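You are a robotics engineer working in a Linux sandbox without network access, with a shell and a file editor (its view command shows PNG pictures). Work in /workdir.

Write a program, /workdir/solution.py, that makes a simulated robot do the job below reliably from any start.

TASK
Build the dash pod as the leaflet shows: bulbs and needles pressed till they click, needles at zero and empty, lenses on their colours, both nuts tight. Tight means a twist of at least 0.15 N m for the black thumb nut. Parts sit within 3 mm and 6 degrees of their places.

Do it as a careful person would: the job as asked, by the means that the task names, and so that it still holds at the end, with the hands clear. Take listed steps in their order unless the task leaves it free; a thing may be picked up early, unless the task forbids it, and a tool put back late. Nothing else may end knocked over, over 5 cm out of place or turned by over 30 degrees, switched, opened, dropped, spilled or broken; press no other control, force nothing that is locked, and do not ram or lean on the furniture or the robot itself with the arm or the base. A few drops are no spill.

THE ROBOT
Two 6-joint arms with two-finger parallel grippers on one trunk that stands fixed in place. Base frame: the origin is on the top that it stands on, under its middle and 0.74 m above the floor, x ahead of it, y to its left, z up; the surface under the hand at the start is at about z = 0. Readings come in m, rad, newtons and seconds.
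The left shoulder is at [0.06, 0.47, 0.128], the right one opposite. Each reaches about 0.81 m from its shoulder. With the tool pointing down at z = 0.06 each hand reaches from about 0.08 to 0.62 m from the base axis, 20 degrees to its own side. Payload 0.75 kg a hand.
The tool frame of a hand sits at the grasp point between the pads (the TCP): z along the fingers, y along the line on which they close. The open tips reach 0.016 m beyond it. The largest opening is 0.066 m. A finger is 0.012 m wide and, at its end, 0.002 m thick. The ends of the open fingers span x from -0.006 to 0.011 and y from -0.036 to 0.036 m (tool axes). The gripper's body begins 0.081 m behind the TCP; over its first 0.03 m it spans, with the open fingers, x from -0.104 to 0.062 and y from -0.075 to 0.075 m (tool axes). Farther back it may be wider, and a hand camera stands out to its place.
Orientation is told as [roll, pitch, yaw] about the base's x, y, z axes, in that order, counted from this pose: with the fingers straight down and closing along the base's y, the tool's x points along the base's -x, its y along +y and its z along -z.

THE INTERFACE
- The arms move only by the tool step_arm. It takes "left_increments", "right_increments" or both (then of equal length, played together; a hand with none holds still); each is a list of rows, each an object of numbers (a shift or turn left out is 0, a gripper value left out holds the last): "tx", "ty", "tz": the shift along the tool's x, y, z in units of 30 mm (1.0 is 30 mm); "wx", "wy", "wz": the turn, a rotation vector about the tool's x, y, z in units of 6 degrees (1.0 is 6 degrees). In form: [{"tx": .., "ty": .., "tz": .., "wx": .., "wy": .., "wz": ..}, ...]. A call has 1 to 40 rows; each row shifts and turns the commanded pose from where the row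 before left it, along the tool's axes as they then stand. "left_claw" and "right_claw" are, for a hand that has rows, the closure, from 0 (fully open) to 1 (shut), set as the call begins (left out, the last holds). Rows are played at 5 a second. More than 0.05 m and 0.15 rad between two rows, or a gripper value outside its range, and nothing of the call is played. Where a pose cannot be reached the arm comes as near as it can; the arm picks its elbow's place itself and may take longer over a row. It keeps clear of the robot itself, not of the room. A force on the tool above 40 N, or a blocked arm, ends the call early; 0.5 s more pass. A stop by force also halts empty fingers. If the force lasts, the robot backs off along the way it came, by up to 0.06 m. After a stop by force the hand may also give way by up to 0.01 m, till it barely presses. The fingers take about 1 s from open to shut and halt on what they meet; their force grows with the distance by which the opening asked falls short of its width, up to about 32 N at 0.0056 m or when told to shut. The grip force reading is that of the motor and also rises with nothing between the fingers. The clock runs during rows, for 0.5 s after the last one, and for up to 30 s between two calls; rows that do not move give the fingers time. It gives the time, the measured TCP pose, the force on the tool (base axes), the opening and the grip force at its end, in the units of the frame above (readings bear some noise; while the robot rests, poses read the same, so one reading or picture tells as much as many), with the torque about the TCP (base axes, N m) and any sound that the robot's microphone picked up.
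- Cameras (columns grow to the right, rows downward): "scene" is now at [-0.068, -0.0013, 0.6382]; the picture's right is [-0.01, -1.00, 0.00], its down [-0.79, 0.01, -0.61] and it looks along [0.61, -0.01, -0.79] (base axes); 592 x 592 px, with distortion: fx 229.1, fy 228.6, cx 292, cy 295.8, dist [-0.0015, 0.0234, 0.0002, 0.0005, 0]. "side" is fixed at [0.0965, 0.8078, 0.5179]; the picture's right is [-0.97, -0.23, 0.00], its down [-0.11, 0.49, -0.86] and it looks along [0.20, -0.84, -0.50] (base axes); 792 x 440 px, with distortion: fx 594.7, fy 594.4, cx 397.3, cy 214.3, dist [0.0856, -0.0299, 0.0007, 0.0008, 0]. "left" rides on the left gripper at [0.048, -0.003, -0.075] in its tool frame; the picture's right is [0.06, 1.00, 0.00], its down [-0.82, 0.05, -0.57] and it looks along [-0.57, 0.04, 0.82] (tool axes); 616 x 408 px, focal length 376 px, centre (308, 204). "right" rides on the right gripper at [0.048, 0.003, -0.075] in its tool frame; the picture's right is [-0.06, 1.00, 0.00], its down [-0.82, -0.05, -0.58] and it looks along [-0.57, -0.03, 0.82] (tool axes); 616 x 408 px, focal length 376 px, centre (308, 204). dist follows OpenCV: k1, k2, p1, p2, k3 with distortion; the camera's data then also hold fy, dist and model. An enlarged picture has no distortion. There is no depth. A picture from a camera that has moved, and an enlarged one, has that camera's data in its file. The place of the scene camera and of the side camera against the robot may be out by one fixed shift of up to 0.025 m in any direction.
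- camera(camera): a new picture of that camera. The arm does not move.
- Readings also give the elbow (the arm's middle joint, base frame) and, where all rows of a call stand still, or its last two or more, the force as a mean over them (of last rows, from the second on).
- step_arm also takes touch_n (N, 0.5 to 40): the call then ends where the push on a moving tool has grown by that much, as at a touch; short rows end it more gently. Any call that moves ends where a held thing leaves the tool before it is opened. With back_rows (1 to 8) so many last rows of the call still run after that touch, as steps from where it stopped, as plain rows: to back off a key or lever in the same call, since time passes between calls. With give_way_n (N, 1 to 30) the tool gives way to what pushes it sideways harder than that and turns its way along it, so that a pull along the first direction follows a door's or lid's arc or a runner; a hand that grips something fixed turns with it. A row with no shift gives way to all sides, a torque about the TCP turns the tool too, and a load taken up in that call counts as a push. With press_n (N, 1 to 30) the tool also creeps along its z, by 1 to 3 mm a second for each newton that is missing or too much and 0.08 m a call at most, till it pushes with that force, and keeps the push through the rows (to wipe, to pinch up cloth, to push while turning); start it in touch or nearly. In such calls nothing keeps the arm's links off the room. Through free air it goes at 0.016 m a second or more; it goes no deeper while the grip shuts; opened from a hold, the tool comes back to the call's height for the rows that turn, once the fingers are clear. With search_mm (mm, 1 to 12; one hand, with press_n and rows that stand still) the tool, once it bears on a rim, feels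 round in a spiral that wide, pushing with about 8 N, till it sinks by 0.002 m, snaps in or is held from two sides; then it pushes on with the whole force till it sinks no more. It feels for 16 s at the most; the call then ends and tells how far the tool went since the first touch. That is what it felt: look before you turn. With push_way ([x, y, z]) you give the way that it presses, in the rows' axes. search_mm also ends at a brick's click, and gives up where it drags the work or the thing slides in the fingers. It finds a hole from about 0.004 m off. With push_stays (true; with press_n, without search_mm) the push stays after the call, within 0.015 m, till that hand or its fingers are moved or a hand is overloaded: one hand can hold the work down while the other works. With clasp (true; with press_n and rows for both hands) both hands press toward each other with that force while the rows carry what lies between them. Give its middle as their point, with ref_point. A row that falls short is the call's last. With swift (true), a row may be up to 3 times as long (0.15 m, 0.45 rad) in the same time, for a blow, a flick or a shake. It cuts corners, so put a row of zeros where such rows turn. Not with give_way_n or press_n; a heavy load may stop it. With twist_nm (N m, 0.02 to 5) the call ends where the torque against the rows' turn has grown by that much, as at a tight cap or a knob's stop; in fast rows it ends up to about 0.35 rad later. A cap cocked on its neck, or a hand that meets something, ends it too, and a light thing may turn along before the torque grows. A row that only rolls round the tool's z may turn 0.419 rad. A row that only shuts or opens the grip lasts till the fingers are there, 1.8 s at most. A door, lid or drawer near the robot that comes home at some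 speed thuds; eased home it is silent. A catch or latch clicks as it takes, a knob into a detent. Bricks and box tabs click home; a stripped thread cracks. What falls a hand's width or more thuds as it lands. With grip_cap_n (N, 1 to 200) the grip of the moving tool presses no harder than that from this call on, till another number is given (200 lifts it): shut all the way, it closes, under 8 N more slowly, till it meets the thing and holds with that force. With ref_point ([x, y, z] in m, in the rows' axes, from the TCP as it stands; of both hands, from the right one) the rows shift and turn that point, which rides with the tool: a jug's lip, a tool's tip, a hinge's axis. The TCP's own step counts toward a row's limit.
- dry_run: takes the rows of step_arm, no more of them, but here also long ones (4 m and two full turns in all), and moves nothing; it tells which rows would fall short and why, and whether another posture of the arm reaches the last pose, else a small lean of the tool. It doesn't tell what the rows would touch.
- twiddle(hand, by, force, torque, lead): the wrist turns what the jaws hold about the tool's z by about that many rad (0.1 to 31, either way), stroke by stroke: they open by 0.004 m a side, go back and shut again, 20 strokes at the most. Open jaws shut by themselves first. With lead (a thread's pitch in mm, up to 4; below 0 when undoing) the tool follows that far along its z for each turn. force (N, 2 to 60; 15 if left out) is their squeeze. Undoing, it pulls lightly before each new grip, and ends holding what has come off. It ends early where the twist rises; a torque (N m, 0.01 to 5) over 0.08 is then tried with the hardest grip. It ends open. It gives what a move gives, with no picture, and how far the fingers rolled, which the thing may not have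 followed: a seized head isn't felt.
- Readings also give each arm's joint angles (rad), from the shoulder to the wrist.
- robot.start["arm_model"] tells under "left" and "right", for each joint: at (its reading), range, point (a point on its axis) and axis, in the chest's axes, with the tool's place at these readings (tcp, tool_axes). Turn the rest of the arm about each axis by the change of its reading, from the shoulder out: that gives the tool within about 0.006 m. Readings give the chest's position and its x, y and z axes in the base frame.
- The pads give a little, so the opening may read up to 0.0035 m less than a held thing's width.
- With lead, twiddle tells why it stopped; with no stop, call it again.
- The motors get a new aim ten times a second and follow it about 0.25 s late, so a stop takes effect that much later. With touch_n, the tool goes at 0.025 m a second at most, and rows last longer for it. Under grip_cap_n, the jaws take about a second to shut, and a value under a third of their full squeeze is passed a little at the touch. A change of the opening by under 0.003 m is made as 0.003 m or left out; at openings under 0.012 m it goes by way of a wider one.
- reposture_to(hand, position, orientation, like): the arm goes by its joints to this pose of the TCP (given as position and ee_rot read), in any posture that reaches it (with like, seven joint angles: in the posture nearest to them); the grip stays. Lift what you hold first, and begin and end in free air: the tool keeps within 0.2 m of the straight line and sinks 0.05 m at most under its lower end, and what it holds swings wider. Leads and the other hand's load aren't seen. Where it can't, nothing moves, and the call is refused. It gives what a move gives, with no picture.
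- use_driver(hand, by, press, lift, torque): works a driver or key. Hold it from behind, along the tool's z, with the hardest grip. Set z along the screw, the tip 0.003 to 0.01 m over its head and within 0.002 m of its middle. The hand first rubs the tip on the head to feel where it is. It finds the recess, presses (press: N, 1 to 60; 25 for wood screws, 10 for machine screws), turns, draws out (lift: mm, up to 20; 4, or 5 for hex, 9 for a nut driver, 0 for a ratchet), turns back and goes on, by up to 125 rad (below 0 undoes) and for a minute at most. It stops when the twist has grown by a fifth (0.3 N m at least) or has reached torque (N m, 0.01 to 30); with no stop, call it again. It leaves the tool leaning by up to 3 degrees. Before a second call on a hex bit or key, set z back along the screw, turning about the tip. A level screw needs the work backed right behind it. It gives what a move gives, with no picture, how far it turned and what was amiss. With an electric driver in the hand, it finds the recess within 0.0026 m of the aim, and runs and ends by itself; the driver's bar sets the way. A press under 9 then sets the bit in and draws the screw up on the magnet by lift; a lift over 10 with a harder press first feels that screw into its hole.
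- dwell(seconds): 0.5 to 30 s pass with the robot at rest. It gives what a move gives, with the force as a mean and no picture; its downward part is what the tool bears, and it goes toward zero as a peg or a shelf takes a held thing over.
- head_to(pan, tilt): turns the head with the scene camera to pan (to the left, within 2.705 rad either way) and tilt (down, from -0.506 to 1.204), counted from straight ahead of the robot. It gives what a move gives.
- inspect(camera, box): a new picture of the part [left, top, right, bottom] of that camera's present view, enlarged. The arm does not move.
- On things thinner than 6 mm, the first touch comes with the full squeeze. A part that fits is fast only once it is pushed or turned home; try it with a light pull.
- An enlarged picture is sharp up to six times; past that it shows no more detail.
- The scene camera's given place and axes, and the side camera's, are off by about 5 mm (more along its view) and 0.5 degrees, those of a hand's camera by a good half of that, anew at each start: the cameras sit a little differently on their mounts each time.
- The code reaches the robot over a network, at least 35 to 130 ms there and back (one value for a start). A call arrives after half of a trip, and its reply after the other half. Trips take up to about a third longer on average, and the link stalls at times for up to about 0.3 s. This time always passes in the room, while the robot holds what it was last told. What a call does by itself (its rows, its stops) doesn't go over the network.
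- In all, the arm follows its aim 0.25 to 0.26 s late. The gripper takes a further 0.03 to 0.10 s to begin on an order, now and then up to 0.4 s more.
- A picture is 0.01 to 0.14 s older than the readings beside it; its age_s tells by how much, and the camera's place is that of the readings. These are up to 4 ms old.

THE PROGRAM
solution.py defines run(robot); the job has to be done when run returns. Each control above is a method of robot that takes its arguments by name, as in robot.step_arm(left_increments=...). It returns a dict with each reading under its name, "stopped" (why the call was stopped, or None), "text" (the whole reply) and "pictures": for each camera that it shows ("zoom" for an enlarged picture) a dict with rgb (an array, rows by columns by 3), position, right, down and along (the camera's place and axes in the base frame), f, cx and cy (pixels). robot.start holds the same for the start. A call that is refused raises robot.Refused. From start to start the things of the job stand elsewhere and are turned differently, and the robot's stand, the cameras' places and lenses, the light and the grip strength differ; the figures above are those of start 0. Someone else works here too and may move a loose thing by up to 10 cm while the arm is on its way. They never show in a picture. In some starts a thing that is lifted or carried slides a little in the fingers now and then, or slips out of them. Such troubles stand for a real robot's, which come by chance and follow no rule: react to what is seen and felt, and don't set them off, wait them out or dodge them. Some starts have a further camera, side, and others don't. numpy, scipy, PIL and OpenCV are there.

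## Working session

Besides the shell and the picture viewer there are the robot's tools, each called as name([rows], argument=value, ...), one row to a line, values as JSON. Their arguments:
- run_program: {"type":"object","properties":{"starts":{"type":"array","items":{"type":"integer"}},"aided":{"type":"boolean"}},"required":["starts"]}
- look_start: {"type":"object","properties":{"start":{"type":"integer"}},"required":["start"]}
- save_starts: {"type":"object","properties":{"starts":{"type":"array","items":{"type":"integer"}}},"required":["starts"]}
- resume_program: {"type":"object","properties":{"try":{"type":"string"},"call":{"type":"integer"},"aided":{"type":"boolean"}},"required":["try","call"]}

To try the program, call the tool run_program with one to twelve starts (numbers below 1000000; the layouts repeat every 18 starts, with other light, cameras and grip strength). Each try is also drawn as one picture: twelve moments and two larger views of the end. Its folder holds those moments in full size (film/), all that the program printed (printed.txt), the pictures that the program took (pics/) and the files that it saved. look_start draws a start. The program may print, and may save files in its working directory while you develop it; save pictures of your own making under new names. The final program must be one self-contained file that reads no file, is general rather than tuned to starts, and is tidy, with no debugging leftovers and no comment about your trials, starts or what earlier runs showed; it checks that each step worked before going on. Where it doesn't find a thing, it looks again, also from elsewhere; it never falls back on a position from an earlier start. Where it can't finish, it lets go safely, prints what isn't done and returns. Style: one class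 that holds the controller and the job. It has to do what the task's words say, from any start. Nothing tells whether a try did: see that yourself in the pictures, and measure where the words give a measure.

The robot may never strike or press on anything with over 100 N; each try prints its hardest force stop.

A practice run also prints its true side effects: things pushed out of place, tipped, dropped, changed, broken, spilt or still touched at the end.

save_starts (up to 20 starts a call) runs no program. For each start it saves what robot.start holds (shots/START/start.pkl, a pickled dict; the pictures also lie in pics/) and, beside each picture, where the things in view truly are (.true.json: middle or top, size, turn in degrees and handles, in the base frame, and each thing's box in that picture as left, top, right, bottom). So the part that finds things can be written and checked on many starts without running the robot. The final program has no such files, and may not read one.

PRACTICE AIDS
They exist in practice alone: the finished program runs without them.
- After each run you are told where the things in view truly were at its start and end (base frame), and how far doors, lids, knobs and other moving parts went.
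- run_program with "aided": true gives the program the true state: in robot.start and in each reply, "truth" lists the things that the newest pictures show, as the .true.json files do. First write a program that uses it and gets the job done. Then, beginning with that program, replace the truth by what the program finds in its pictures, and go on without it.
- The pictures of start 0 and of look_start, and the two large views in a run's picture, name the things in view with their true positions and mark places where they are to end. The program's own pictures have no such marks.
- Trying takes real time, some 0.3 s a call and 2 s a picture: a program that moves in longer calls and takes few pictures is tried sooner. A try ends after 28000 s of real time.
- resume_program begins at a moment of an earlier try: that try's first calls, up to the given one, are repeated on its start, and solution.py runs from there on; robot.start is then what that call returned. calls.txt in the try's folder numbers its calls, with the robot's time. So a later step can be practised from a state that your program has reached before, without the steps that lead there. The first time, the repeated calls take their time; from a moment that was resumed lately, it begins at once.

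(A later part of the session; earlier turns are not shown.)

```bash
cd /workdir; cat src/50_ctrl.py
```

```text
# ---------------------------------------------------------------- the controller

class Trouble(Exception):
    """A step went wrong in a way that calls for a fresh look and another try."""


class DashPodBuilder:
    def __init__(self, robot):
        self.robot = robot
        self.arms = [Record(name=name, side=side, base=shift(-330.0), mount=None, white=None, held=None, aim=None, aim_q=None,
                            errors=np.zeros(30), doubt=np.diag(ERROR_SPREAD ** 2), seen_at=None)
                     for name, side in (('left', 1), ('right', -1))]
        self.ground = self.heights = BENCH_HEIGHTS
        self.grown = widen(self.heights)
        self.scene, self.head, self.leaflet = None, None, None
        self.dice, self.unrest, self.moves, self.shunned = np.random.default_rng(0), 0.0, 0, []
        self.parts = parts_list()
        self.take_in(robot.start)
        for arm in self.arms:
            arm.mount = inverse(arm.reading) @ given_pose(robot.start['pictures'][arm.name])

    # ------------------------------------------------------------ moving

    def take_in(self, reply):
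        """Keeps the readings of a reply."""
        self.reply = reply
        for arm in self.arms:
            arm.reading = told_pose(reply[arm.name + '_position'], reply[arm.name + '_ee_rot'])
            q = np.delete(reply[arm.name + '_joint angles'], 2)
            scale = np.array([10, 10, 10, 1000, 1000, 1000])
            terms, miss = jacobian(arm.side, q) * scale[:, None], gap(forward(arm.side, q), arm.reading) * scale
            arm.q = q + np.linalg.solve(terms.T @ terms + 1e6 * np.eye(6), terms.T @ miss)
            arm.width = reply[arm.name + '_width'] * 1000
            arm.torque = np.array(reply[arm.name + '_ft_torque'])
            arm.force = np.array(reply.get(arm.name + '_mean force') or reply[arm.name + '_ft_force'])
        self.listen(reply)

    def listen(self, reply):
        """A snap or a pop tells that the bulb or needle nearest to a hand has gone home or come loose."""
        sounds = reply.get('heard') or ''
        handled = [part for part in self.parts if part.kind.clicks and part.grip is not None]
        if handled and ('snap' in sounds or 'pop' in sounds):
            tips = np.array([self.tool(arm) @ PAD for arm in self.arms])[:, :3, 3]
            part = min(handled, key=lambda other: np.linalg.norm(tips - other.seat[:3, 3], axis=1).min())
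            part.clicked, part.sounded = 'pop' not in sounds, True
            part.done &= part.clicked

    @staticmethod
    def tool(arm):
        return true_pose(arm, arm.q)

    def aim_here(self, arm):
        """Gives an arm a known commanded pose for the rows to count from: the one that holds it where it is."""
        arm.aim_q = aim_for(arm.side, arm.q, 0)
        aim = forward(arm.side, arm.aim_q) @ DOWN
        position, angles = (aim[:3, 3] / 1000).round(4), Rotation.from_matrix(aim[:3, :3]).as_euler('xyz').round(3)
        arm.aim = told_pose(position, angles)
        with suppress(self.robot.Refused):
            self.take_in(self.robot.reposture_to(hand=arm.name, position=position.tolist(), orientation=angles.tolist(),
                                                 like=np.insert(arm.aim_q, 2, 0.0).tolist()))

    def play(self, arm, aims, **options):
        """Gives the joints these aims, one for each row; long steps get rows in between."""
        postures = [arm.aim_q]
        for q in aims:
            step = gap(forward(arm.side, postures[-1]), forward(arm.side, q))
            only_roll = np.array_equal(q[:5], postures[-1][:5])
            count = int(max(np.linalg.norm(step[:3]) / 44, np.linalg.norm(step[3:]) / (0.4 if only_roll else 0.135))) + 1
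            postures += [*np.linspace(postures[-1], q, count + 1)[1:-1], q]
        for first in range(1, len(postures), 40):
            rows = []
            for q in postures[first:first + 40]:
                step = gap(np.eye(4), inverse(arm.aim) @ forward(arm.side, q))
                step = np.r_[step[:3].round(1), step[3:].round(3)] * (q is not arm.aim_q)
                arm.aim, arm.aim_q = arm.aim @ nudge(np.eye(4), step), q
                values = np.r_[step[:3] / 30, step[3:] / np.radians(6)]
                rows.append(dict(zip(('tx', 'ty', 'tz', 'wx', 'wy', 'wz'), values.tolist())))
            self.take_in(self.robot.step_arm(**{arm.name + '_increments': rows}, **options))
            if self.reply['stopped'] or any('out of reach' in key for key in self.reply):
                why = self.reply['stopped'] or 'out of reach'
                self.aim_here(arm)
                raise Trouble('the %s arm was stopped: %s' % (arm.name, why))

    def follow(self, arm, path, rest=1, **options):
        """Leads the joints through postures, each joint with its aim ahead by what it lags."""
        if not np.all(slack(path) > min(slack(arm.q), 0) - 0.05):
            raise Trouble('the %s arm cannot reach its goal' % arm.name)
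        way, last, aims = np.zeros(6), arm.q, []
        for q in path:
            way = np.where(np.abs(q - last) > 0.0002, np.sign(q - last), way)
            aims += [aim_for(arm.side, posture, way) for posture in ([q] if aims else [last, q])]
            last = q
        self.play(arm, aims + aims[-1:] * rest, **options)

    def glide(self, arm, goal, pace=8.0):
        """Takes the fingertips along a straight line, by up to `pace` mm in a row."""
        start = self.tool(arm) @ PAD
        step = gap(start, goal @ PAD)
        count = int(max(np.linalg.norm(step[:3]), 100 * np.linalg.norm(step[3:])) / pace) + 1
        shares = np.arange(1, count + 1) / count
        path = joints_for(arm, np.array([nudge(start, step * share) for share in shares]) @ inverse(PAD))
        self.follow(arm, path, touch_n=BUMP)

    def lift(self, arm, height):
        """Draws the tool up by a height, or as far as the arm gets."""
        path = joints_for(arm, raised(self.tool(arm), np.linspace(0, height, int(height / 7) + 2)[1:]))
        path = path[:np.cumprod(slack(path) > -0.03).sum()]
        if len(path):
            self.follow(arm, path, touch_n=BUMP)

    def roll(self, arm, angle, pace, rest=1):
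        """Turns the hand about its own axis, clockwise as the arm sees it, by `pace` rad in a row."""
        angles = np.linspace(0, -arm.side * angle, int(abs(angle) / pace) + 2)[1:]
        aims = [arm.aim_q + (0, 0, 0, 0, 0, turn) for turn in angles]
        self.play(arm, aims + aims[-1:] * rest)

    def dip(self, arm, goal, heights):
        """Leads the tool through these heights over a pose."""
        self.follow(arm, joints_for(arm, raised(goal, np.array(heights, float))), touch_n=BUMP)

    def settle(self, arm, goal, tolerance, point=PAD, tries=6, bias=(0.0, 0.0)):
        """Lowers the tool to a goal, each time with a better aim, till a point that rides on it is near enough."""
        bias, heights = np.r_[bias[:2], 0.0], np.arange(max(gap(goal, self.tool(arm))[2] - 2, 4), 0.5, -2.5)
        for attempt in range(tries):
            self.dip(arm, shift(*bias) @ goal, [*heights, 0])
            miss = gap(self.tool(arm) @ point, goal @ point)[:3]
            self.note('settle', miss, bias, arm.force)
            if np.linalg.norm(miss / tolerance) < 1 + 0.15 * attempt:
                break
            resting = arm.force[2] > 7
            if np.linalg.norm(miss[:2]) > 9 or (resting and miss[2] < (-4.2 if attempt else -9)):
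                raise Trouble('something is in the way of the %s hand' % arm.name)
            bias += np.clip(0.4 * miss * (np.abs(miss / tolerance) > 0.5), (-1.5, -1.5, -1.5 + 1.2 * resting), 1.5)
            heights = np.arange(6 + max(-miss[2] - 2, 0), 1, -2)
            heights = np.r_[heights[0], heights]
        return bias

    def route(self, arm, start, goal):
        """Postures from one to another on an arc that clears everything."""
        load = carry(arm.held.grip, arm.held.kind.skin) if arm.held else np.zeros((0, 3))
        time = np.linspace(0, 1, 161)[:, None]
        share = np.clip((time - 0.12) / 0.76, 0, 1)
        bulges = [(0, reach / 2 - lift, -reach, 0, reach / 2, 0) for reach in (0, 0.2, 0.4) for lift in (0, 0.06, 0.12, 0.2, 0.32, 0.5)]
        for bulge in np.vstack([bulges, self.dice.normal((0, -0.1, -0.3, 0, 0, 0), (0.15, 0.15, 0.25, 0.2, 0.2, 0.4), (150, 6))]):
            path = start + (goal - start) * share ** 2 * (3 - 2 * share) + bulge * np.sqrt(np.abs(np.sin(np.pi * time)))
            if not np.all(slack(path) > min(slack(start), 0) - 0.05):
                continue
            tools = true_pose(arm, path)
            step = np.abs(gap(tools[:-1], tools[1:]))
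            pace = np.maximum(np.linalg.norm(step[:, :3], axis=1) / 36, np.linalg.norm(step[:, 3:], axis=1) / 0.12)
            rows = np.r_[0, np.cumsum(np.maximum(pace, np.abs(np.diff(path, axis=0)).max(1) / 0.14))]
            checks = np.unique(np.searchsorted(rows, np.r_[np.arange(0, rows[-1], 0.3), rows[-1]]))
            height, apart = aloft(self.grown, tools[checks], arm.width, load), berth(arm.side, path[checks], arm.width)
            ends = np.minimum(height[0] + 8 * rows[checks], height[-1] + 8 * (rows[-1] - rows[checks]))
            if np.all(height >= np.minimum(ends - 2, 18)) and apart.min() >= min(apart[0], apart[-1], 7) - 2:
                count = int(np.ceil(rows[-1])) + 2
                ease = np.cumsum(np.r_[0.5, np.ones(count - 2), 0.5]) / (count - 1) * rows[-1]
                return np.stack([np.interp(ease, rows, joint) for joint in path.T], -1)
        return None

    def travel(self, arm, goal):
        """Takes an arm through free air to a posture; the other arm gets out of its way first."""
        for other in self.arms:
            if other is not arm and not self.parked(other):
                self.park(other)
        self.swing(arm, goal)

    def swing(self, arm, goal):
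        path = self.route(arm, arm.q, goal)
        if path is None:
            raise Trouble('the %s arm has no free way' % arm.name)
        self.follow(arm, path, rest=2)

    @staticmethod
    def parked(arm):
        return np.abs(arm.q - PARK)[:3].max() < 0.15

    def park(self, arm):
        if not self.parked(arm):
            self.swing(arm, PARK)

    def jaws(self, arm, width, rows=None, **options):
        rows = rows or 2 + int(abs(width - arm.width) / 14)
        self.play(arm, [arm.aim_q] * rows, **{arm.name + '_claw': float(np.clip(1 - width / 66, 0, 1))}, **options)

    # ------------------------------------------------------------ looking

    def snap(self, camera, box=None):
        """A picture from a camera, or an enlarged one of a part of its view."""
        if box is None:
            reply = self.robot.camera(camera=camera)
        else:
            reply = self.robot.inspect(camera=camera, box=[float(edge) for edge in box])
        self.listen(reply)
        return reply['pictures'][camera if box is None else 'zoom']

    def hand_view(self, arm, picture, q):
        tool = true_pose(arm, q)
        view = make_view(picture, tool @ arm.mount, arm.white)
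        for finger in on_fingers(FINGER, arm.width):
            cover_up(view, carry(tool, finger), view.f / 100)
        return view

    def camera_terms(self, arm, q):
        """How the pose of a hand's camera changes with each error of its arm."""
        camera, small = true_pose(arm, q) @ arm.mount, 1e-3 * ERROR_SPREAD + 1e-9
        moved = np.array([true_pose(arm, q, arm.errors + change) @ arm.mount for change in np.diag(small)])
        return camera, gap(camera, moved).T / small

    def forget_posture(self, arm, q):
        """What was left over in the last posture holds the less, the farther the arm has gone."""
        keep = 0.0 if arm.seen_at is None else np.exp(-np.linalg.norm(q - arm.seen_at) / 0.6)
        fade = np.r_[np.ones(24), np.full(6, keep)]
        arm.errors = arm.errors * fade
        arm.doubt = arm.doubt * np.outer(fade, fade) + np.diag(ERROR_SPREAD ** 2 * (1 - fade ** 2))
        arm.seen_at = q

    def learn_errors(self, arm, q, camera, information):
        self.forget_posture(arm, q)
        expected, terms = self.camera_terms(arm, q)
        noise = np.linalg.inv(information + np.diag([1e-4] * 3 + [10.0] * 3)) + np.diag([0.05] * 3 + [2e-4] * 3) ** 2
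        arm.errors, arm.doubt = kalman(arm.errors, arm.doubt, terms, gap(expected, camera), noise)

    def locate(self, arm, picture, q):
        """Corrects the model of an arm by the edges of the bench in a picture from its hand."""
        self.forget_posture(arm, q)
        view = self.hand_view(arm, picture, q)
        expected, terms = self.camera_terms(arm, q)
        doubt = np.sqrt(np.diag(terms @ arm.doubt @ terms.T))
        prior, reaches = np.diag(np.r_[1 + 2 * doubt[:3], 0.004 + 2 * doubt[3:]]) ** 2, (7, 5, 3, 2, 2)
        if arm.white is None and doubt[:3].max() > 1.5:
            found = search_bench(view, min(90, 20 + 4 * doubt[:3].max()), min(0.15, 3 * doubt[5]))
            view.pose, reaches = inverse(found) @ expected, (9, 7, 5, 4, 3, 2, 2)
            prior = prior + np.diag([15] * 3 + [0.05] * 3) ** 2
        view.share, information = fit_camera(view, BENCH_EDGES, self.heights, prior, reaches)
        view.sighting = (q, view.pose, information) if view.share > 0.4 else None
        self.note(arm, view, expected)
        if view.sighting:
            self.learn_errors(arm, *view.sighting)
        view.pose = true_pose(arm, q) @ arm.mount
        return view

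    def note(self, *a): pass

    def look(self, arm):
        return self.locate(arm, self.snap(arm.name), arm.q)

    def lookouts(self, arm, target, distance, count=3000):
        """Postures, and their tool poses, from which a hand's camera faces a point."""
        dice = np.random.default_rng(0).uniform(size=(3, count))
        cameras = (shift(*target) @ spin('z', 2 * np.pi * dice[0]) @ spin('x', np.pi - (2 * dice[1] - 0.75) * 0.85)
                   @ shift(z=-distance * (1 + 0.25 * dice[2])))
        tools = cameras @ inverse(arm.mount)
        q = joints_for(arm, tools)
        good = (slack(q) > 0.15) & (np.abs(q[:, 3]) < 2.2) & (tools[:, 2, 2] < -0.6)
        return q[good], tools[good]

    def calibrate(self, arm):
        """Learns where a hand's camera sits, and the errors of its arm, from views of the pod."""
        self.jaws(arm, 66)
        arm.errors, arm.doubt = np.zeros(30), np.diag(ERROR_SPREAD ** 2)
        q, tools = self.lookouts(arm, (0, 0, POD_FLOOR), 210)
        q = q[aloft(self.grown, tools, 66) > 55]
        chosen = [q[np.abs(q[:, 3:] - (0, 1.3, 1.0)).sum(1).argmin()]]
        for _ in range(6):
            apart = np.linalg.norm((q[:, None] - np.array(chosen)) * (3, 2, 2, 1.5, 1.5, 0.7), axis=2)
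            chosen.append(q[apart.min(1).argmax()])
        shots = []
        for goal in sorted(chosen, key=lambda posture: posture[5]):
            self.travel(arm, goal)
            self.play(arm, [arm.aim_q] * 2)
            shots.append((self.snap(arm.name), arm.q))
        view = make_view(dict(shots[0][0], rgb=np.mean([picture['rgb'] for picture, _ in shots], 0)), arm.mount)
        prior = np.diag([6, 6, 6, 0.004, 0.004, 0.004]) ** 2
        share, _ = fit_camera(view, finger_edges(arm.width), None, prior, (36, 24, 16, 10, 6, 3, 2, 2))
        arm.mount = view.pose
        views = [self.locate(arm, *shot) for shot in shots]
        views = [view if view.sighting else self.locate(arm, *shot) for view, shot in zip(views, shots)]
        views = [view for view in views if view.sighting]
        if share < 0.5 or len(views) < 4:
            raise Trouble('the %s hand could not be calibrated' % arm.name)
        arm.doubt = np.diag(ERROR_SPREAD ** 2)
        for view in views:
            self.learn_errors(arm, *view.sighting)
        arm.white = np.median([floor_colour(view) for view in views], 0)

    def scene_view(self, low, high):
        """An enlarged picture from the head of the part of the bench between two corners."""
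        corners = np.array([(x, y, z) for x in (low[0], high[0]) for y in (low[1], high[1]) for z in (0, 50)])
        pixels = project(self.scene, corners)
        middle, half = (pixels.min(0) + pixels.max(0)) / 2, np.ptp(pixels, axis=0).max() / 2
        limit = np.array(self.scene.covered.shape[::-1])
        middle = np.clip(middle, half, limit - half)
        return make_view(self.snap('scene', np.r_[middle - half, middle + half]), self.scene.pose, self.scene.white)

    def hide_arms(self, view):
        """Leaves out of a view from the head what the arms hide."""
        for arm in self.arms:
            for points in HAND_BODY + on_fingers(FINGER, arm.width) + on_fingers(FINGER_ROOT, arm.width):
                cover_up(view, carry(self.tool(arm), points), 3)
            joints = carry(arm.base, np.array([link[:3, 3] for link in links(arm.side, arm.q)]))
            for a, b in zip(joints[1:4], joints[2:5]):
                cover_up(view, np.vstack([end + box_skin((-40,) * 3, (40,) * 3, 80) for end in (a, b)]), 3)
        return view

    def overview(self, pose):
        """A sharp view from the head of what lies round a pose."""
        view = self.hide_arms(self.scene_view(pose[:2, 3] - 135, pose[:2, 3] + 135))
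        fit_camera(view, BENCH_EDGES, self.heights, np.diag([0.3] * 3 + [0.0003] * 3) ** 2, (3, 2))
        return view

    def panorama(self):
        """One sharp picture from the head of the whole work area, pieced together from enlarged ones."""
        zoom, tile, size = 5.5, 106, np.array(self.scene.covered.shape[::-1])
        pixels = project(self.scene, prism(WORK_AREA, 0, 40))
        low, high = np.clip(pixels.min(0), 0, size - tile), np.clip(pixels.max(0), tile, size)
        centre, shape = zoom * (self.scene.centre - low), tuple((zoom * (high - low)).astype(int).tolist())
        image = np.zeros((*shape[::-1], 3), np.uint8)
        lefts, tops = (np.linspace(a, b - tile, int(np.ceil((b - a - 4) / (tile - 4)))) for a, b in zip(low, high))
        for left in lefts:
            for top in tops:
                picture = self.snap('scene', (left, top, left + tile, top + tile))
                scale = zoom * self.scene.f / picture['f']
                offset = centre - scale * (np.array([picture['cx'], picture['cy']]) - 0.5)
                cv2.warpAffine(np.asarray(picture['rgb'], np.uint8), np.c_[scale * np.eye(2), offset], shape, image,
                               borderMode=cv2.BORDER_TRANSPARENT)
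        whole = {'rgb': image, 'f': zoom * self.scene.f, 'cx': centre[0] + 0.5, 'cy': centre[1] + 0.5}
        view = self.hide_arms(make_view(whole, self.scene.pose, self.scene.white))
        view.covered |= cv2.dilate(np.uint8(image.max(2) == 0), np.ones((7, 7), np.uint8))
        prior = np.diag([4.0] * 3 + [0.004] * 3) ** 2
        view.share, _ = fit_camera(view, BENCH_EDGES, self.heights, prior, (9, 5, 3, 2, 2))
        self.scene.pose = view.pose
        return view

    def place_robot(self, base):
        """Corrects a guess of where the robot stands by where the head sees its feet."""
        moves = []
        for arm in self.arms:
            edges = foot_edges(arm.side)
            corners = carry(base, edges[:, :3])
            view = self.scene_view(corners.min(0) - 35, corners.max(0) + 35)
            guess = view.pose = inverse(base) @ view.pose
            share, _ = fit_camera(view, edges, None, np.diag([25, 25, 0.01, 1e-5, 1e-5, 1e-5]) ** 2, (60, 40, 24, 12, 6, 3))
            self.note('foot', share, gap(view.pose, guess)[:3])
            moves += [gap(view.pose, guess)[:2]] * int(share > 0.5)
        if len(moves) == 2:
            base = base @ shift(*np.mean(moves, 0)) @ spin('z', (moves[1][0] - moves[0][0]) / 940)
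        for arm in self.arms:
            arm.base = base

    def find_bench(self):
        """Finds the bench with the head's camera; gives the pose of the robot's base as that camera has it."""
        picture = self.snap('scene')
        given = given_pose(picture)
        self.scene = make_view(picture, shift(x=-320.0) @ given)
        view = self.scene_view((-200, -260), (200, 260))
        self.scene.pose = inverse(search_bench(view, 170, 0.2)) @ view.pose
        for half, spread in ((360, 20.0), (150, 8.0)):
            view = self.scene_view((-140, -half), (140, half))
            prior = np.diag([spread] * 3 + [spread / 1000] * 3) ** 2
            share, _ = fit_camera(view, BENCH_EDGES, self.heights, prior, (9, 7, 5, 3, 2, 2))
            self.scene.pose = view.pose
        if share < 0.3:
            raise Trouble('the pod is not to be seen')
        self.scene.white = floor_colour(view)
        return self.scene.pose @ inverse(given)

    def map_ground(self):
        self.leaflet = find_leaflet(self.scene_view((130, -340), (240, 340)))
        self.ground = surroundings(self.arms[0].base, self.leaflet)
        self.remap()

    def follow_board(self):
        """Moves the robot in the bench frame if the head has seen that the board has slid on the table."""
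        slide = np.eye(4) if self.head is None else flat(self.scene.pose @ inverse(self.head))
        self.head = self.scene.pose
        self.note('slide', gap(np.eye(4), slide) * (1, 1, 1, 1000, 1000, 1000))
        if np.linalg.norm(gap(np.eye(4), slide) * (1, 1, 0, 0, 0, 200)) > 2:
            for arm in self.arms:
                arm.base, arm.errors[:6] = slide @ nudge(np.eye(4), arm.errors[:6]) @ arm.base, 0.0
                arm.doubt[[0, 1, 5], [0, 1, 5]] += np.square([1.0, 1.0, 0.003])
            self.map_ground()

    def lost(self):
        """The parts whose place is not known, the largest first."""
        held = [id(arm.held) for arm in self.arms]
        return sorted((part for part in self.parts if part.pose is None and id(part) not in held), key=lambda part: -part.kind.size)

    def search(self, view, in_pod):
        """Looks for the lost parts in a view, beside the pod or also in it."""
        for kind in {part.kind.name: part.kind for part in self.lost()}.values():
            rest = altered(view, covered=view.covered.copy())
            hide_fixtures(rest, self.arms[0].base, self.leaflet)
            hide_pod(rest, kind, in_pod)
            for part in self.parts:
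                if part.pose is not None:
                    hide_part(rest, part.kind, part.pose)
            wanted = [part for part in self.lost() if part.kind is kind]
            for part, fit in zip(wanted, seek(rest, kind, self.heights, len(wanted))):
                part.pose = fit.pose
                self.note('found', part, rest, fit)

    def survey(self):
        """Finds out anew where all the loose parts lie."""
        for arm in self.arms:
            self.park(arm)
        view = self.panorama()
        if view.share < 0.25:
            self.find_bench()
            view = self.panorama()
        self.follow_board()
        for part in self.parts:
            part.pose = part.pose if part.done or part.clicked else None
        self.remap()
        part = self.next_part()
        if part.pose is None and part.grip is not None:
            part.pose = self.fit_seat([view], part)
        self.search(view, False)
        self.search(view, True)
        self.remap()

    def hunt(self, part):
        """Looks for a part that the head does not see with the cameras of the hands."""
        for x, y in LOOKOUTS:
            arm = self.arms[y < 0]
            q, tools = self.lookouts(arm, (x, y, BOARD_TOP), 230)
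            free = aloft(self.grown, tools, arm.width) > 60
            if part.pose is None and free.any():
                self.travel(arm, q[free][(tools[free] @ arm.mount)[:, 2, 2].argmin()])
                view = self.look(arm)
                self.search(view, False)
                self.search(view, True)
                self.remap()
        if part.pose is None:
            raise Trouble('the %s is nowhere to be seen' % part.kind.name)
```

```bash
cd /workdir; cat src/70_hand.py src/75_nut.py
```

```text
    # ------------------------------------------------------------ handling

    def measure(self, arm, part, far=None):
        """Measures anew a part that lies before a hand, and tells by how much it was off (mm).

        `far` is a view from the head with no hand in the way.
        """
        kind, before = part.kind, part.pose
        self.remap(part)
        views = [far or self.overview(part.pose), self.look(arm)]
        fit = refit(views, kind, part.pose, self.heights)
        self.note('refit', part, views, fit, part.pose, None)
        if not fit.there:
            raise Trouble('the %s is not where it was' % kind.name)
        part.pose = turned_like(kind, fit.pose, before)
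        return np.linalg.norm(gap(before, part.pose) * (1, 1, 1, 20, 20, 20))

    def holds(self, arm):
        return arm.held is not None and arm.held.width - 3.5 < arm.width < arm.held.width + 1

    def check_grip(self, arm, part):
        """Measures how a part sits in the hand."""
        kind = part.kind
        if not self.holds(arm):
            raise Trouble('the %s is not in the hand' % kind.name)
        views, tool = [self.overview(self.tool(arm) @ part.grip), self.look(arm)], self.tool(arm)
        guess = tool @ pinched(kind, part.grip)
        axes = tool @ spin('y', -lean_of(inverse(part.grip)))
        spread = spread_along(axes, (2.0, 0.3, 2.0), (0.02, 2 * kind.sway, 0.1))
        fit = fit_near(views, kind, guess, self.heights, spread, 0.65 if kind.turns else 0.58)
        for swing in (0.6, -0.6, 1.2, -1.2):
            if fit.last < 0.45 and kind.size < 40:
                other = fit_near(views, kind, tool @ PAD @ spin('y', swing) @ inverse(tool @ PAD) @ guess, self.heights, spread, 1.0)
                fit = other if other.last > 0.6 and other.good else fit
        self.note('grip', part, views, fit, guess, spread)
        if not (fit.there or fit.last > 0.33):
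            raise Trouble('the %s sits askew in the hand' % kind.name)
        part.grip = inverse(tool) @ fit.pose

    def check_aim(self, arm, part, seat):
        """Measures how a part sits in the hand and makes sure that it can still get to its seat that way."""
        self.check_grip(arm, part)
        if not np.isfinite(self.seat_costs(arm, part, seat[None], (0.0, 1.5, 3.5), -0.03)).all():
            raise Trouble('the %s has slid in the hand' % part.kind.name)

    def plan_pick(self, part):
        """The arm, the grasp and their cost for a part; of several loose parts that are alike, it becomes the handiest."""
        self.remap(part)
        onward, plans = self.onward_costs(part), []
        for other in self.parts:
            loose = other.kind is part.kind and not (other.done or other.clicked or part.clicked)
            if other.pose is not None and (loose or other is part):
                self.remap(other)
                other.pose = level(other.kind, other.pose)
                arm, grasp, cost = self.best_grasp(other, other.pose, onward)
                urgent = (other is part and self.moves > 0) or over_pod(other.pose)
                plans.append((cost - 100 * urgent, arm, grasp, other))
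        cost, arm, grasp, other = min(plans, key=lambda plan: plan[0])
        self.note('grasp', part.kind.name, arm.name, 'lean %.0f cost %.1f' % (np.degrees(lean_of(grasp)), cost), 'ENDS' * int(by_ends(grasp)))
        part.pose, other.pose = other.pose, part.pose
        self.remap()
        return arm, grasp, cost

    def rake(self, part):
        """Draws a part that no grasp can get at into the open with one finger, and looks where it has gone."""
        width, before = min(66.0, opening(part.kind.width) + 10), part.pose
        arm, tool = self.best_rake(part, width)
        self.note('rake', arm.name, (tool @ shift(PAD_MIDDLE, width / 2, TIP))[:3, 3], -tool[:3, 1])
        far, height = self.overview(before), over_top(part.kind, before, inverse(before) @ tool) + 2
        self.jaws(arm, width)
        self.travel(arm, joints_for(arm, raised(tool, height + 25)))
        if self.measure(arm, part, far) < 6:
            tool = shift(*gap(before, part.pose)[:2]) @ tool
            self.glide(arm, raised(tool, height + 4), 5)
            bias = self.settle(arm, raised(tool, height), (0.8, 0.8, 4), tries=4)
            self.settle(arm, tool, (1.5, 1.5, 1.0), tries=3, bias=bias)
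            self.glide(arm, tool @ shift(y=-RAKE), 3)
            self.lift(arm, 35)
        self.survey()
        if part.pose is None:
            raise Trouble('the %s has rolled out of sight' % part.kind.name)

    def reach_for(self, part):
        """Brings open fingers close over a part; gives the arm and the grasp."""
        for _ in range(4):
            arm, grasp, cost = self.plan_pick(part)
            if not np.isfinite(cost):
                self.rake(part)
                continue
            part.width = part.kind.length if by_ends(grasp) else part.kind.width
            far, height = self.overview(part.pose), over_top(part.kind, part.pose, grasp)
            self.jaws(arm, self.widest(part, part.pose @ grasp))
            self.travel(arm, joints_for(arm, raised(part.pose @ grasp, max(34.0, height + 18))))
            if self.measure(arm, part, far) < 4:
                self.glide(arm, raised(part.pose @ grasp, height + 16))
                self.glide(arm, raised(part.pose @ grasp, height), 5)
                if self.measure(arm, part) < 8:
                    return arm, grasp
                self.lift(arm, 25)
                self.remap()
        raise Trouble('the hand does not get to the %s' % part.kind.name)

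    def widest(self, part, tool):
        """The widest opening for which there is room round a part."""
        self.remap(part)
        widths = np.minimum(opening(part.width) + np.array([6, 3, 0]), 66)
        width = next((width for width in widths if room(self.grown, tool[None], width)[0] > 2), widths[-1])
        self.remap()
        return width

    def pinch(self, arm, grasp, part):
        """Lowers the fingers round a part and shuts them; with little play, they are first lined up over it."""
        tool, bias = part.pose @ grasp, np.zeros(3)
        height = gap(tool @ PAD, self.tool(arm) @ PAD)[2] / np.hypot(*tool[:2, 1])
        miss = gap(self.tool(arm) @ PAD, raised(tool, height) @ PAD)[:2]
        if height > 5 and np.linalg.norm(miss) > max((arm.width - part.width) / 2 - 3, 0.8):
            bias = self.settle(arm, raised(tool, height), (0.8, 0.8, 4), tries=4, bias=0.3 * miss)
        self.settle(arm, tool, (1.2, 1.2, 0.8), tries=4, bias=bias)
        self.jaws(arm, 0, rows=5)
        self.note('closed', arm, tool)
        arm.held, part.grip = part, inverse(self.tool(arm)) @ part.pose

    def take(self, arm, grasp, part):
        """Shuts the fingers, which stand close over their place, on a part and lifts it."""
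        self.pinch(arm, grasp, part)
        part.pose = None
        self.glide(arm, shift(z=30.0) @ self.tool(arm))
        self.check_grip(arm, part)
        return arm

    def push(self, arm, goal, force, rows=3):
        """Leads the tool to a pose and has it lean downward there with a force."""
        q = joints_for(arm, goal)
        if not slack(q) > -0.05:
            raise Trouble('the %s arm cannot reach its goal' % arm.name)
        give = -force * jacobian(arm.side, q)[2] / 1000 / STIFFNESS
        way = np.clip((q + give - arm.q) / 0.003, -1, 1)
        aims = list(np.linspace(arm.aim_q, aim_for(arm.side, q, way) + give, rows + 1)[1:])
        self.play(arm, aims + aims[-1:])

    def ease(self, arm):
        """Takes the load off the tool where it is."""
        self.play(arm, list(np.linspace(arm.aim_q, aim_for(arm.side, arm.q, 0), 4)[1:]))

    def let_go(self, arm, part):
        part.pose, arm.held = self.tool(arm) @ part.grip, None
        self.jaws(arm, opening(part.width), rows=4)

    def set_down(self, arm, part, again=False):
        """Puts a part on the board; one that comes to lie on its side may be taken again from its other end."""
        station, tumble = self.best_station(arm, part)
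        self.note('station', (station @ part.grip)[:3, 3], (station @ part.grip)[:3, 2], tumble)
        self.travel(arm, joints_for(arm, shift(z=25.0) @ station))
        self.look(arm)
        self.glide(arm, shift(z=5.0) @ station, 5)
        self.dip(arm, station, (3, 1.5, 0))
        self.push(arm, station, 2)
        self.ease(arm)
        self.let_go(arm, part)
        if not (tumble and again):
            return self.lift(arm, 30)
        part.pose = level(part.kind, part.pose)
        same_line = (part.pose @ part.kind.grasps)[..., :3, 1] @ station[:3, 1] > 0.98
        onward = self.onward_costs(part) + np.where([other is arm for other in self.arms], 0, np.inf)[:, None, None]
        _, grasp, cost = self.best_grasp(part, part.pose, onward, same_line)
        self.note('tumble', 'lean %.0f cost %.1f' % (np.degrees(lean_of(grasp)), cost))
        if not np.isfinite(cost):
            return self.lift(arm, 30)
        self.lift(arm, 3)
        self.glide(arm, shift(z=3.0) @ part.pose @ grasp)
        if part.kind.round and self.measure(arm, part) > 9:
            return self.lift(arm, 30)
        self.take(arm, grasp, part)

    def enter(self, arm, part, seat):
        """Lowers a part at its seat, each time with a better aim, till it has found its way in."""
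        kind = part.kind
        self.travel(arm, joints_for(arm, shift(z=kind.clear + 22) @ seat @ inverse(part.grip)))
        self.check_aim(arm, part, seat)
        self.glide(arm, shift(z=kind.clear + 7) @ seat @ inverse(part.grip), 5)
        self.check_aim(arm, part, seat)
        bias = self.settle(arm, shift(z=kind.clear + 3) @ seat @ inverse(part.grip), (0.8, 0.8, 2.5), part.grip, 3)
        heights = np.arange(kind.clear + 2, kind.mouth - 5.1, -1.75)
        sight = spin('z', np.arctan2(*(seat - self.tool(arm) @ arm.mount)[1::-1, 3]))
        for probe in carry(sight, PROBES):
            self.dip(arm, shift(*bias + probe) @ seat @ inverse(part.grip), heights)
            miss = gap(self.tool(arm) @ part.grip, seat)
            self.note('peck', miss * (1, 1, 1, 57, 57, 57), bias, probe, arm.force)
            if -miss[2] < kind.mouth - 2:
                part.grip = inverse(self.tool(arm)) @ shift(*-probe) @ self.tool(arm) @ part.grip
                return
            bias[:2] += np.clip(0.4 * (miss + np.r_[probe, 0, 0, 0])[:2], -1, 1)
            bias[2] -= 0.8 * (arm.force[2] < 5)
            self.dip(arm, shift(*bias[:2]) @ seat @ inverse(part.grip), [kind.mouth + 6] * 2)
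            self.check_aim(arm, part, seat)
            heights = kind.mouth + np.arange(5.5, -5.1, -1.75)
        raise Trouble('the %s does not go into its seat' % kind.name)

    def set_to_zero(self, arm, part, seat):
        """Turns a needle that is on its spindle, but not yet fast, till it is seen to point at zero."""
        for _ in range(4):
            self.check_grip(arm, part)
            miss = gap(self.tool(arm) @ part.grip, seat)
            if abs(miss[5]) < np.radians(2) or part.clicked:
                return
            self.dip(arm, seat @ inverse(part.grip), [-miss[2]] * 3)
        raise Trouble('the %s does not come to zero' % part.kind.name)

    def insert(self, arm, part, seat):
        """Puts the held part into its seat, presses it there if it has to click, and lets it go."""
        kind = part.kind
        self.enter(arm, part, seat)
        if kind.turns and kind.clicks:
            self.set_to_zero(arm, part, seat)
        height = gap(seat, self.tool(arm) @ part.grip)[2]
        if height > 2:
            self.dip(arm, seat @ inverse(part.grip), np.arange(height - 1.5, 0, -2))
        for force in (3, 7, 11) if kind.clicks else (3,):
            if not part.clicked:
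                self.push(arm, seat @ inverse(part.grip), force)
                self.note('pushed', arm, part, seat, force)
        self.ease(arm)
        if not part.clicked:
            self.check_grip(arm, part)
            miss = gap(self.tool(arm) @ part.grip @ shift(*kind.middle), seat @ shift(*kind.middle))
            if np.linalg.norm(miss[:2]) > 3 or -miss[2] > kind.mouth - 1 or np.linalg.norm(miss[3:5]) > 0.3:
                raise Trouble('the %s has not gone into its seat' % kind.name)
        if part is not self.next_part():
            raise Trouble('the %s has come loose' % self.next_part().kind.name)
        self.let_go(arm, part)
        self.lift(arm, 30)
        self.check_seat(arm, part)

    def check_seat(self, arm, part):
        """Measures a part at its seat, with the hand that put it there and, once that has gone, with the head."""
        self.remap()
        near = self.look(arm)
        self.park(arm)
        self.remap(part)
        part.pose = self.fit_seat([self.overview(part.seat), near], part)
        self.remap()
        if part.pose is None:
            raise Trouble('the %s is not in its seat' % part.kind.name)

    def fit_seat(self, views, part):
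        """The pose of a part if it is at its seat or nearly so, else None."""
        kind = part.kind
        spread = spread_along(np.eye(4), (0.7, 0.7, 1.5), (kind.sway / 2, kind.sway / 2, 0.05 + 0.1 * kind.clicks))
        fit = fit_near(views, kind, part.seat, self.heights, spread, 0.97)
        self.note('seat', part, views, fit, part.seat, spread)
        return fit.pose if part.clicked or (fit.share > 0.35 and fit.share + fit.colour > 0.7) else None

    def press(self, part):
        """Presses on a part with shut fingers till it clicks; one that has clicked before may also just bear it."""
        top = part.seat @ shift(z=part.kind.length)
        tools = top @ spin('z', TURNS) @ DOWN @ shift(-PAD_MIDDLE, 0.0, -TIP)
        self.remap(part)
        costs = self.stance_costs(tools, 0.0)
        if not np.isfinite(costs).any():
            raise Trouble('no hand can press the %s' % part.kind.name)
        side, turn = np.unravel_index(costs.argmin(), costs.shape)
        arm, tool = self.arms[side], tools[turn]
        self.remap()
        self.jaws(arm, 0)
        self.travel(arm, joints_for(arm, shift(z=25.0) @ tool))
        self.look(arm)
        self.glide(arm, shift(z=9.0) @ tool, 5)
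        self.look(arm)
        bias = self.settle(arm, shift(z=4.5) @ tool, (0.8, 0.8, 1.5), tries=5)
        self.dip(arm, shift(*bias) @ tool, (3, 1.5, 0))
        for force in range(6, 37, 5):
            self.push(arm, tool, force)
            self.note('press', force, gap(tool @ PAD, self.tool(arm) @ PAD) * (1, 1, 1, 57, 57, 57), arm.force)
            if part.clicked or self.tool(arm)[2, 3] < tool[2, 3] - 3:
                break
        else:
            part.clicked = part.sounded
        self.ease(arm)
        self.glide(arm, shift(z=25.0) @ tool, 6)
        self.check_seat(arm, part)

    @staticmethod
    def seated(part):
        """Whether a part was last measured in its seat."""
        kind, middle = part.kind, shift(*part.kind.middle)
        miss = gap(part.seat @ middle, part.pose @ middle)
        if part.clicked and kind.name == 'bulb':
            return True
        level_enough = part.pose[2, 2] > np.cos(np.radians(9 if kind.round else 6 if kind.clicks else 4.5))
        turned_right = kind.round or abs(miss[5]) < np.radians(3 if kind.clicks > part.clicked else 5)
        return np.linalg.norm(miss[:2]) < 2.5 and abs(miss[2]) < 2.5 and level_enough and turned_right

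    def bring(self, part):
        """Brings a part from where it lies to its seat, with new grasps on the way if need be."""
        for self.moves in range(6):
            arm = next((arm for arm in self.arms if arm.held is part), None) or self.take(*self.reach_for(part), part)
            self.remap()
            seat = self.best_seat(arm, part)
            if seat is not None:
                return self.start_nut(arm, part, seat) if part.kind.name == 'nut' else self.insert(arm, part, seat)
            self.set_down(arm, part, again=True)
        raise Trouble('no way was found to bring the %s to its seat' % part.kind.name)

    # ------------------------------------------------------------ the nuts

    @staticmethod
    def wound_back(arm, tools):
        """Which of these tool poses leaves the wrist free for a whole stroke."""
        return np.nan_to_num(np.abs(joints_for(arm, tools)[:, 5] - arm.side * STROKE / 2), nan=9.0).argmin()

    def start_nut(self, arm, part, seat):
        """Sets a nut on its stud and turns it till the thread holds it against a light pull."""
        tips = shift(z=THREAD) @ seat @ spin('z', FINE_TURNS)
        tip = tips[self.wound_back(arm, tips @ inverse(part.grip))]
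        self.travel(arm, joints_for(arm, shift(z=24.0) @ tip @ inverse(part.grip)))
        self.check_grip(arm, part)
        for _ in range(3):
            self.glide(arm, shift(z=9.0) @ tip @ inverse(part.grip), 5)
            self.check_grip(arm, part)
            self.settle(arm, tip @ inverse(part.grip), (0.6, 0.6, 3), part.grip, 8)
            self.push(arm, tip @ inverse(part.grip), 3)
            self.note('pushed', arm, part, tip, 3)
            before = self.tool(arm)[2, 3]
            self.roll(arm, STROKE, 0.2)
            self.push(arm, self.tool(arm), -5)
            sunk = before - self.tool(arm)[2, 3]
            self.note('sunk', sunk, arm.force)
            self.ease(arm)
            if sunk > 0:
                arm.held, part.pose, part.clicked = None, shift(z=THREAD - PITCH) @ part.seat, True
                return
            self.lift(arm, 9)
            self.roll(arm, -STROKE, 0.3)
        raise Trouble('the nut does not take the thread')

    def regrip_nut(self, arm, part):
        """Opens the hand, winds the wrist back and takes hold of the nut on its stud again."""
        tools = part.pose @ shift(z=6.5) @ spin('z', FINE_TURNS) @ DOWN @ shift(-0.7, 0.0, -TIP)
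        tool = tools[self.wound_back(arm, tools)]
        self.jaws(arm, 33, rows=4)
        if np.linalg.norm(gap(self.tool(arm), tool)[:3]) < 10:
            self.roll(arm, arm.side * (arm.q[5] - joints_for(arm, tool)[5]), 0.39)
        else:
            self.travel(arm, joints_for(arm, shift(z=25.0) @ tool))
            self.look(arm)
            self.glide(arm, shift(z=8.0) @ tool, 5)
        if not self.look(arm).sighting:
            raise Trouble('the pod is not where it was')
        self.settle(arm, tool, (1.0, 1.0, 1.5), tries=4)
        self.jaws(arm, 0, rows=5)
        if abs(arm.width - part.kind.width + 1.2) > 2.5:
            raise Trouble('the nut is not between the fingers')
        self.ease(arm)

    def feel_turn(self, arm, twists):
        """One stroke in small steps; says whether it ended because the twist had grown to that of a tight nut."""
        grown = 0.0
        while arm.side * arm.aim_q[5] > -STROKE / 2:
            self.roll(arm, 0.06 if grown > 0.1 else 0.2, 0.25, rest=0)
            before, grown = grown, arm.torque[2] - np.median(twists)
            self.note('twist', '%.2f %.2f lag %.0f' % (arm.torque[2], grown, 1000 * (arm.aim_q - arm.q)[5]), self.tool(arm)[:3, 3])
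            if grown > TIGHT + 0.1 or min(before, grown) > TIGHT + 0.03:
                return True
            twists += [arm.torque[2]] * int(grown < 0.1)
        return False

    def tighten(self, part):
        """Runs a nut down its thread, stroke by stroke, till it is tight."""
        arm, twists = self.arms[int(part.seat[1, 3] < 0)], []
        arm = min(self.arms, key=lambda other: (self.parked(other), other is not arm))
        self.remap()
        for _ in range(12):
            self.regrip_nut(arm, part)
            left = part.pose[2, 3] - part.seat[2, 3]
            if left > 2 * PITCH:
                self.roll(arm, STROKE, 0.3)
                twists.append(arm.torque[2])
                self.note('stroke', left, arm.torque[2], self.tool(arm)[:3, 3])
            elif self.feel_turn(arm, twists or [arm.torque[2]]):
                part.pose = part.seat
                self.ease(arm)
                self.jaws(arm, 33, rows=4)
                self.lift(arm, 30)
                return self.check_seat(arm, part)
            part.pose = shift(z=max(left - PITCH * STROKE / (2 * np.pi), 0.0)) @ part.seat
            self.ease(arm)
        raise Trouble('the nut does not get tight')
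```

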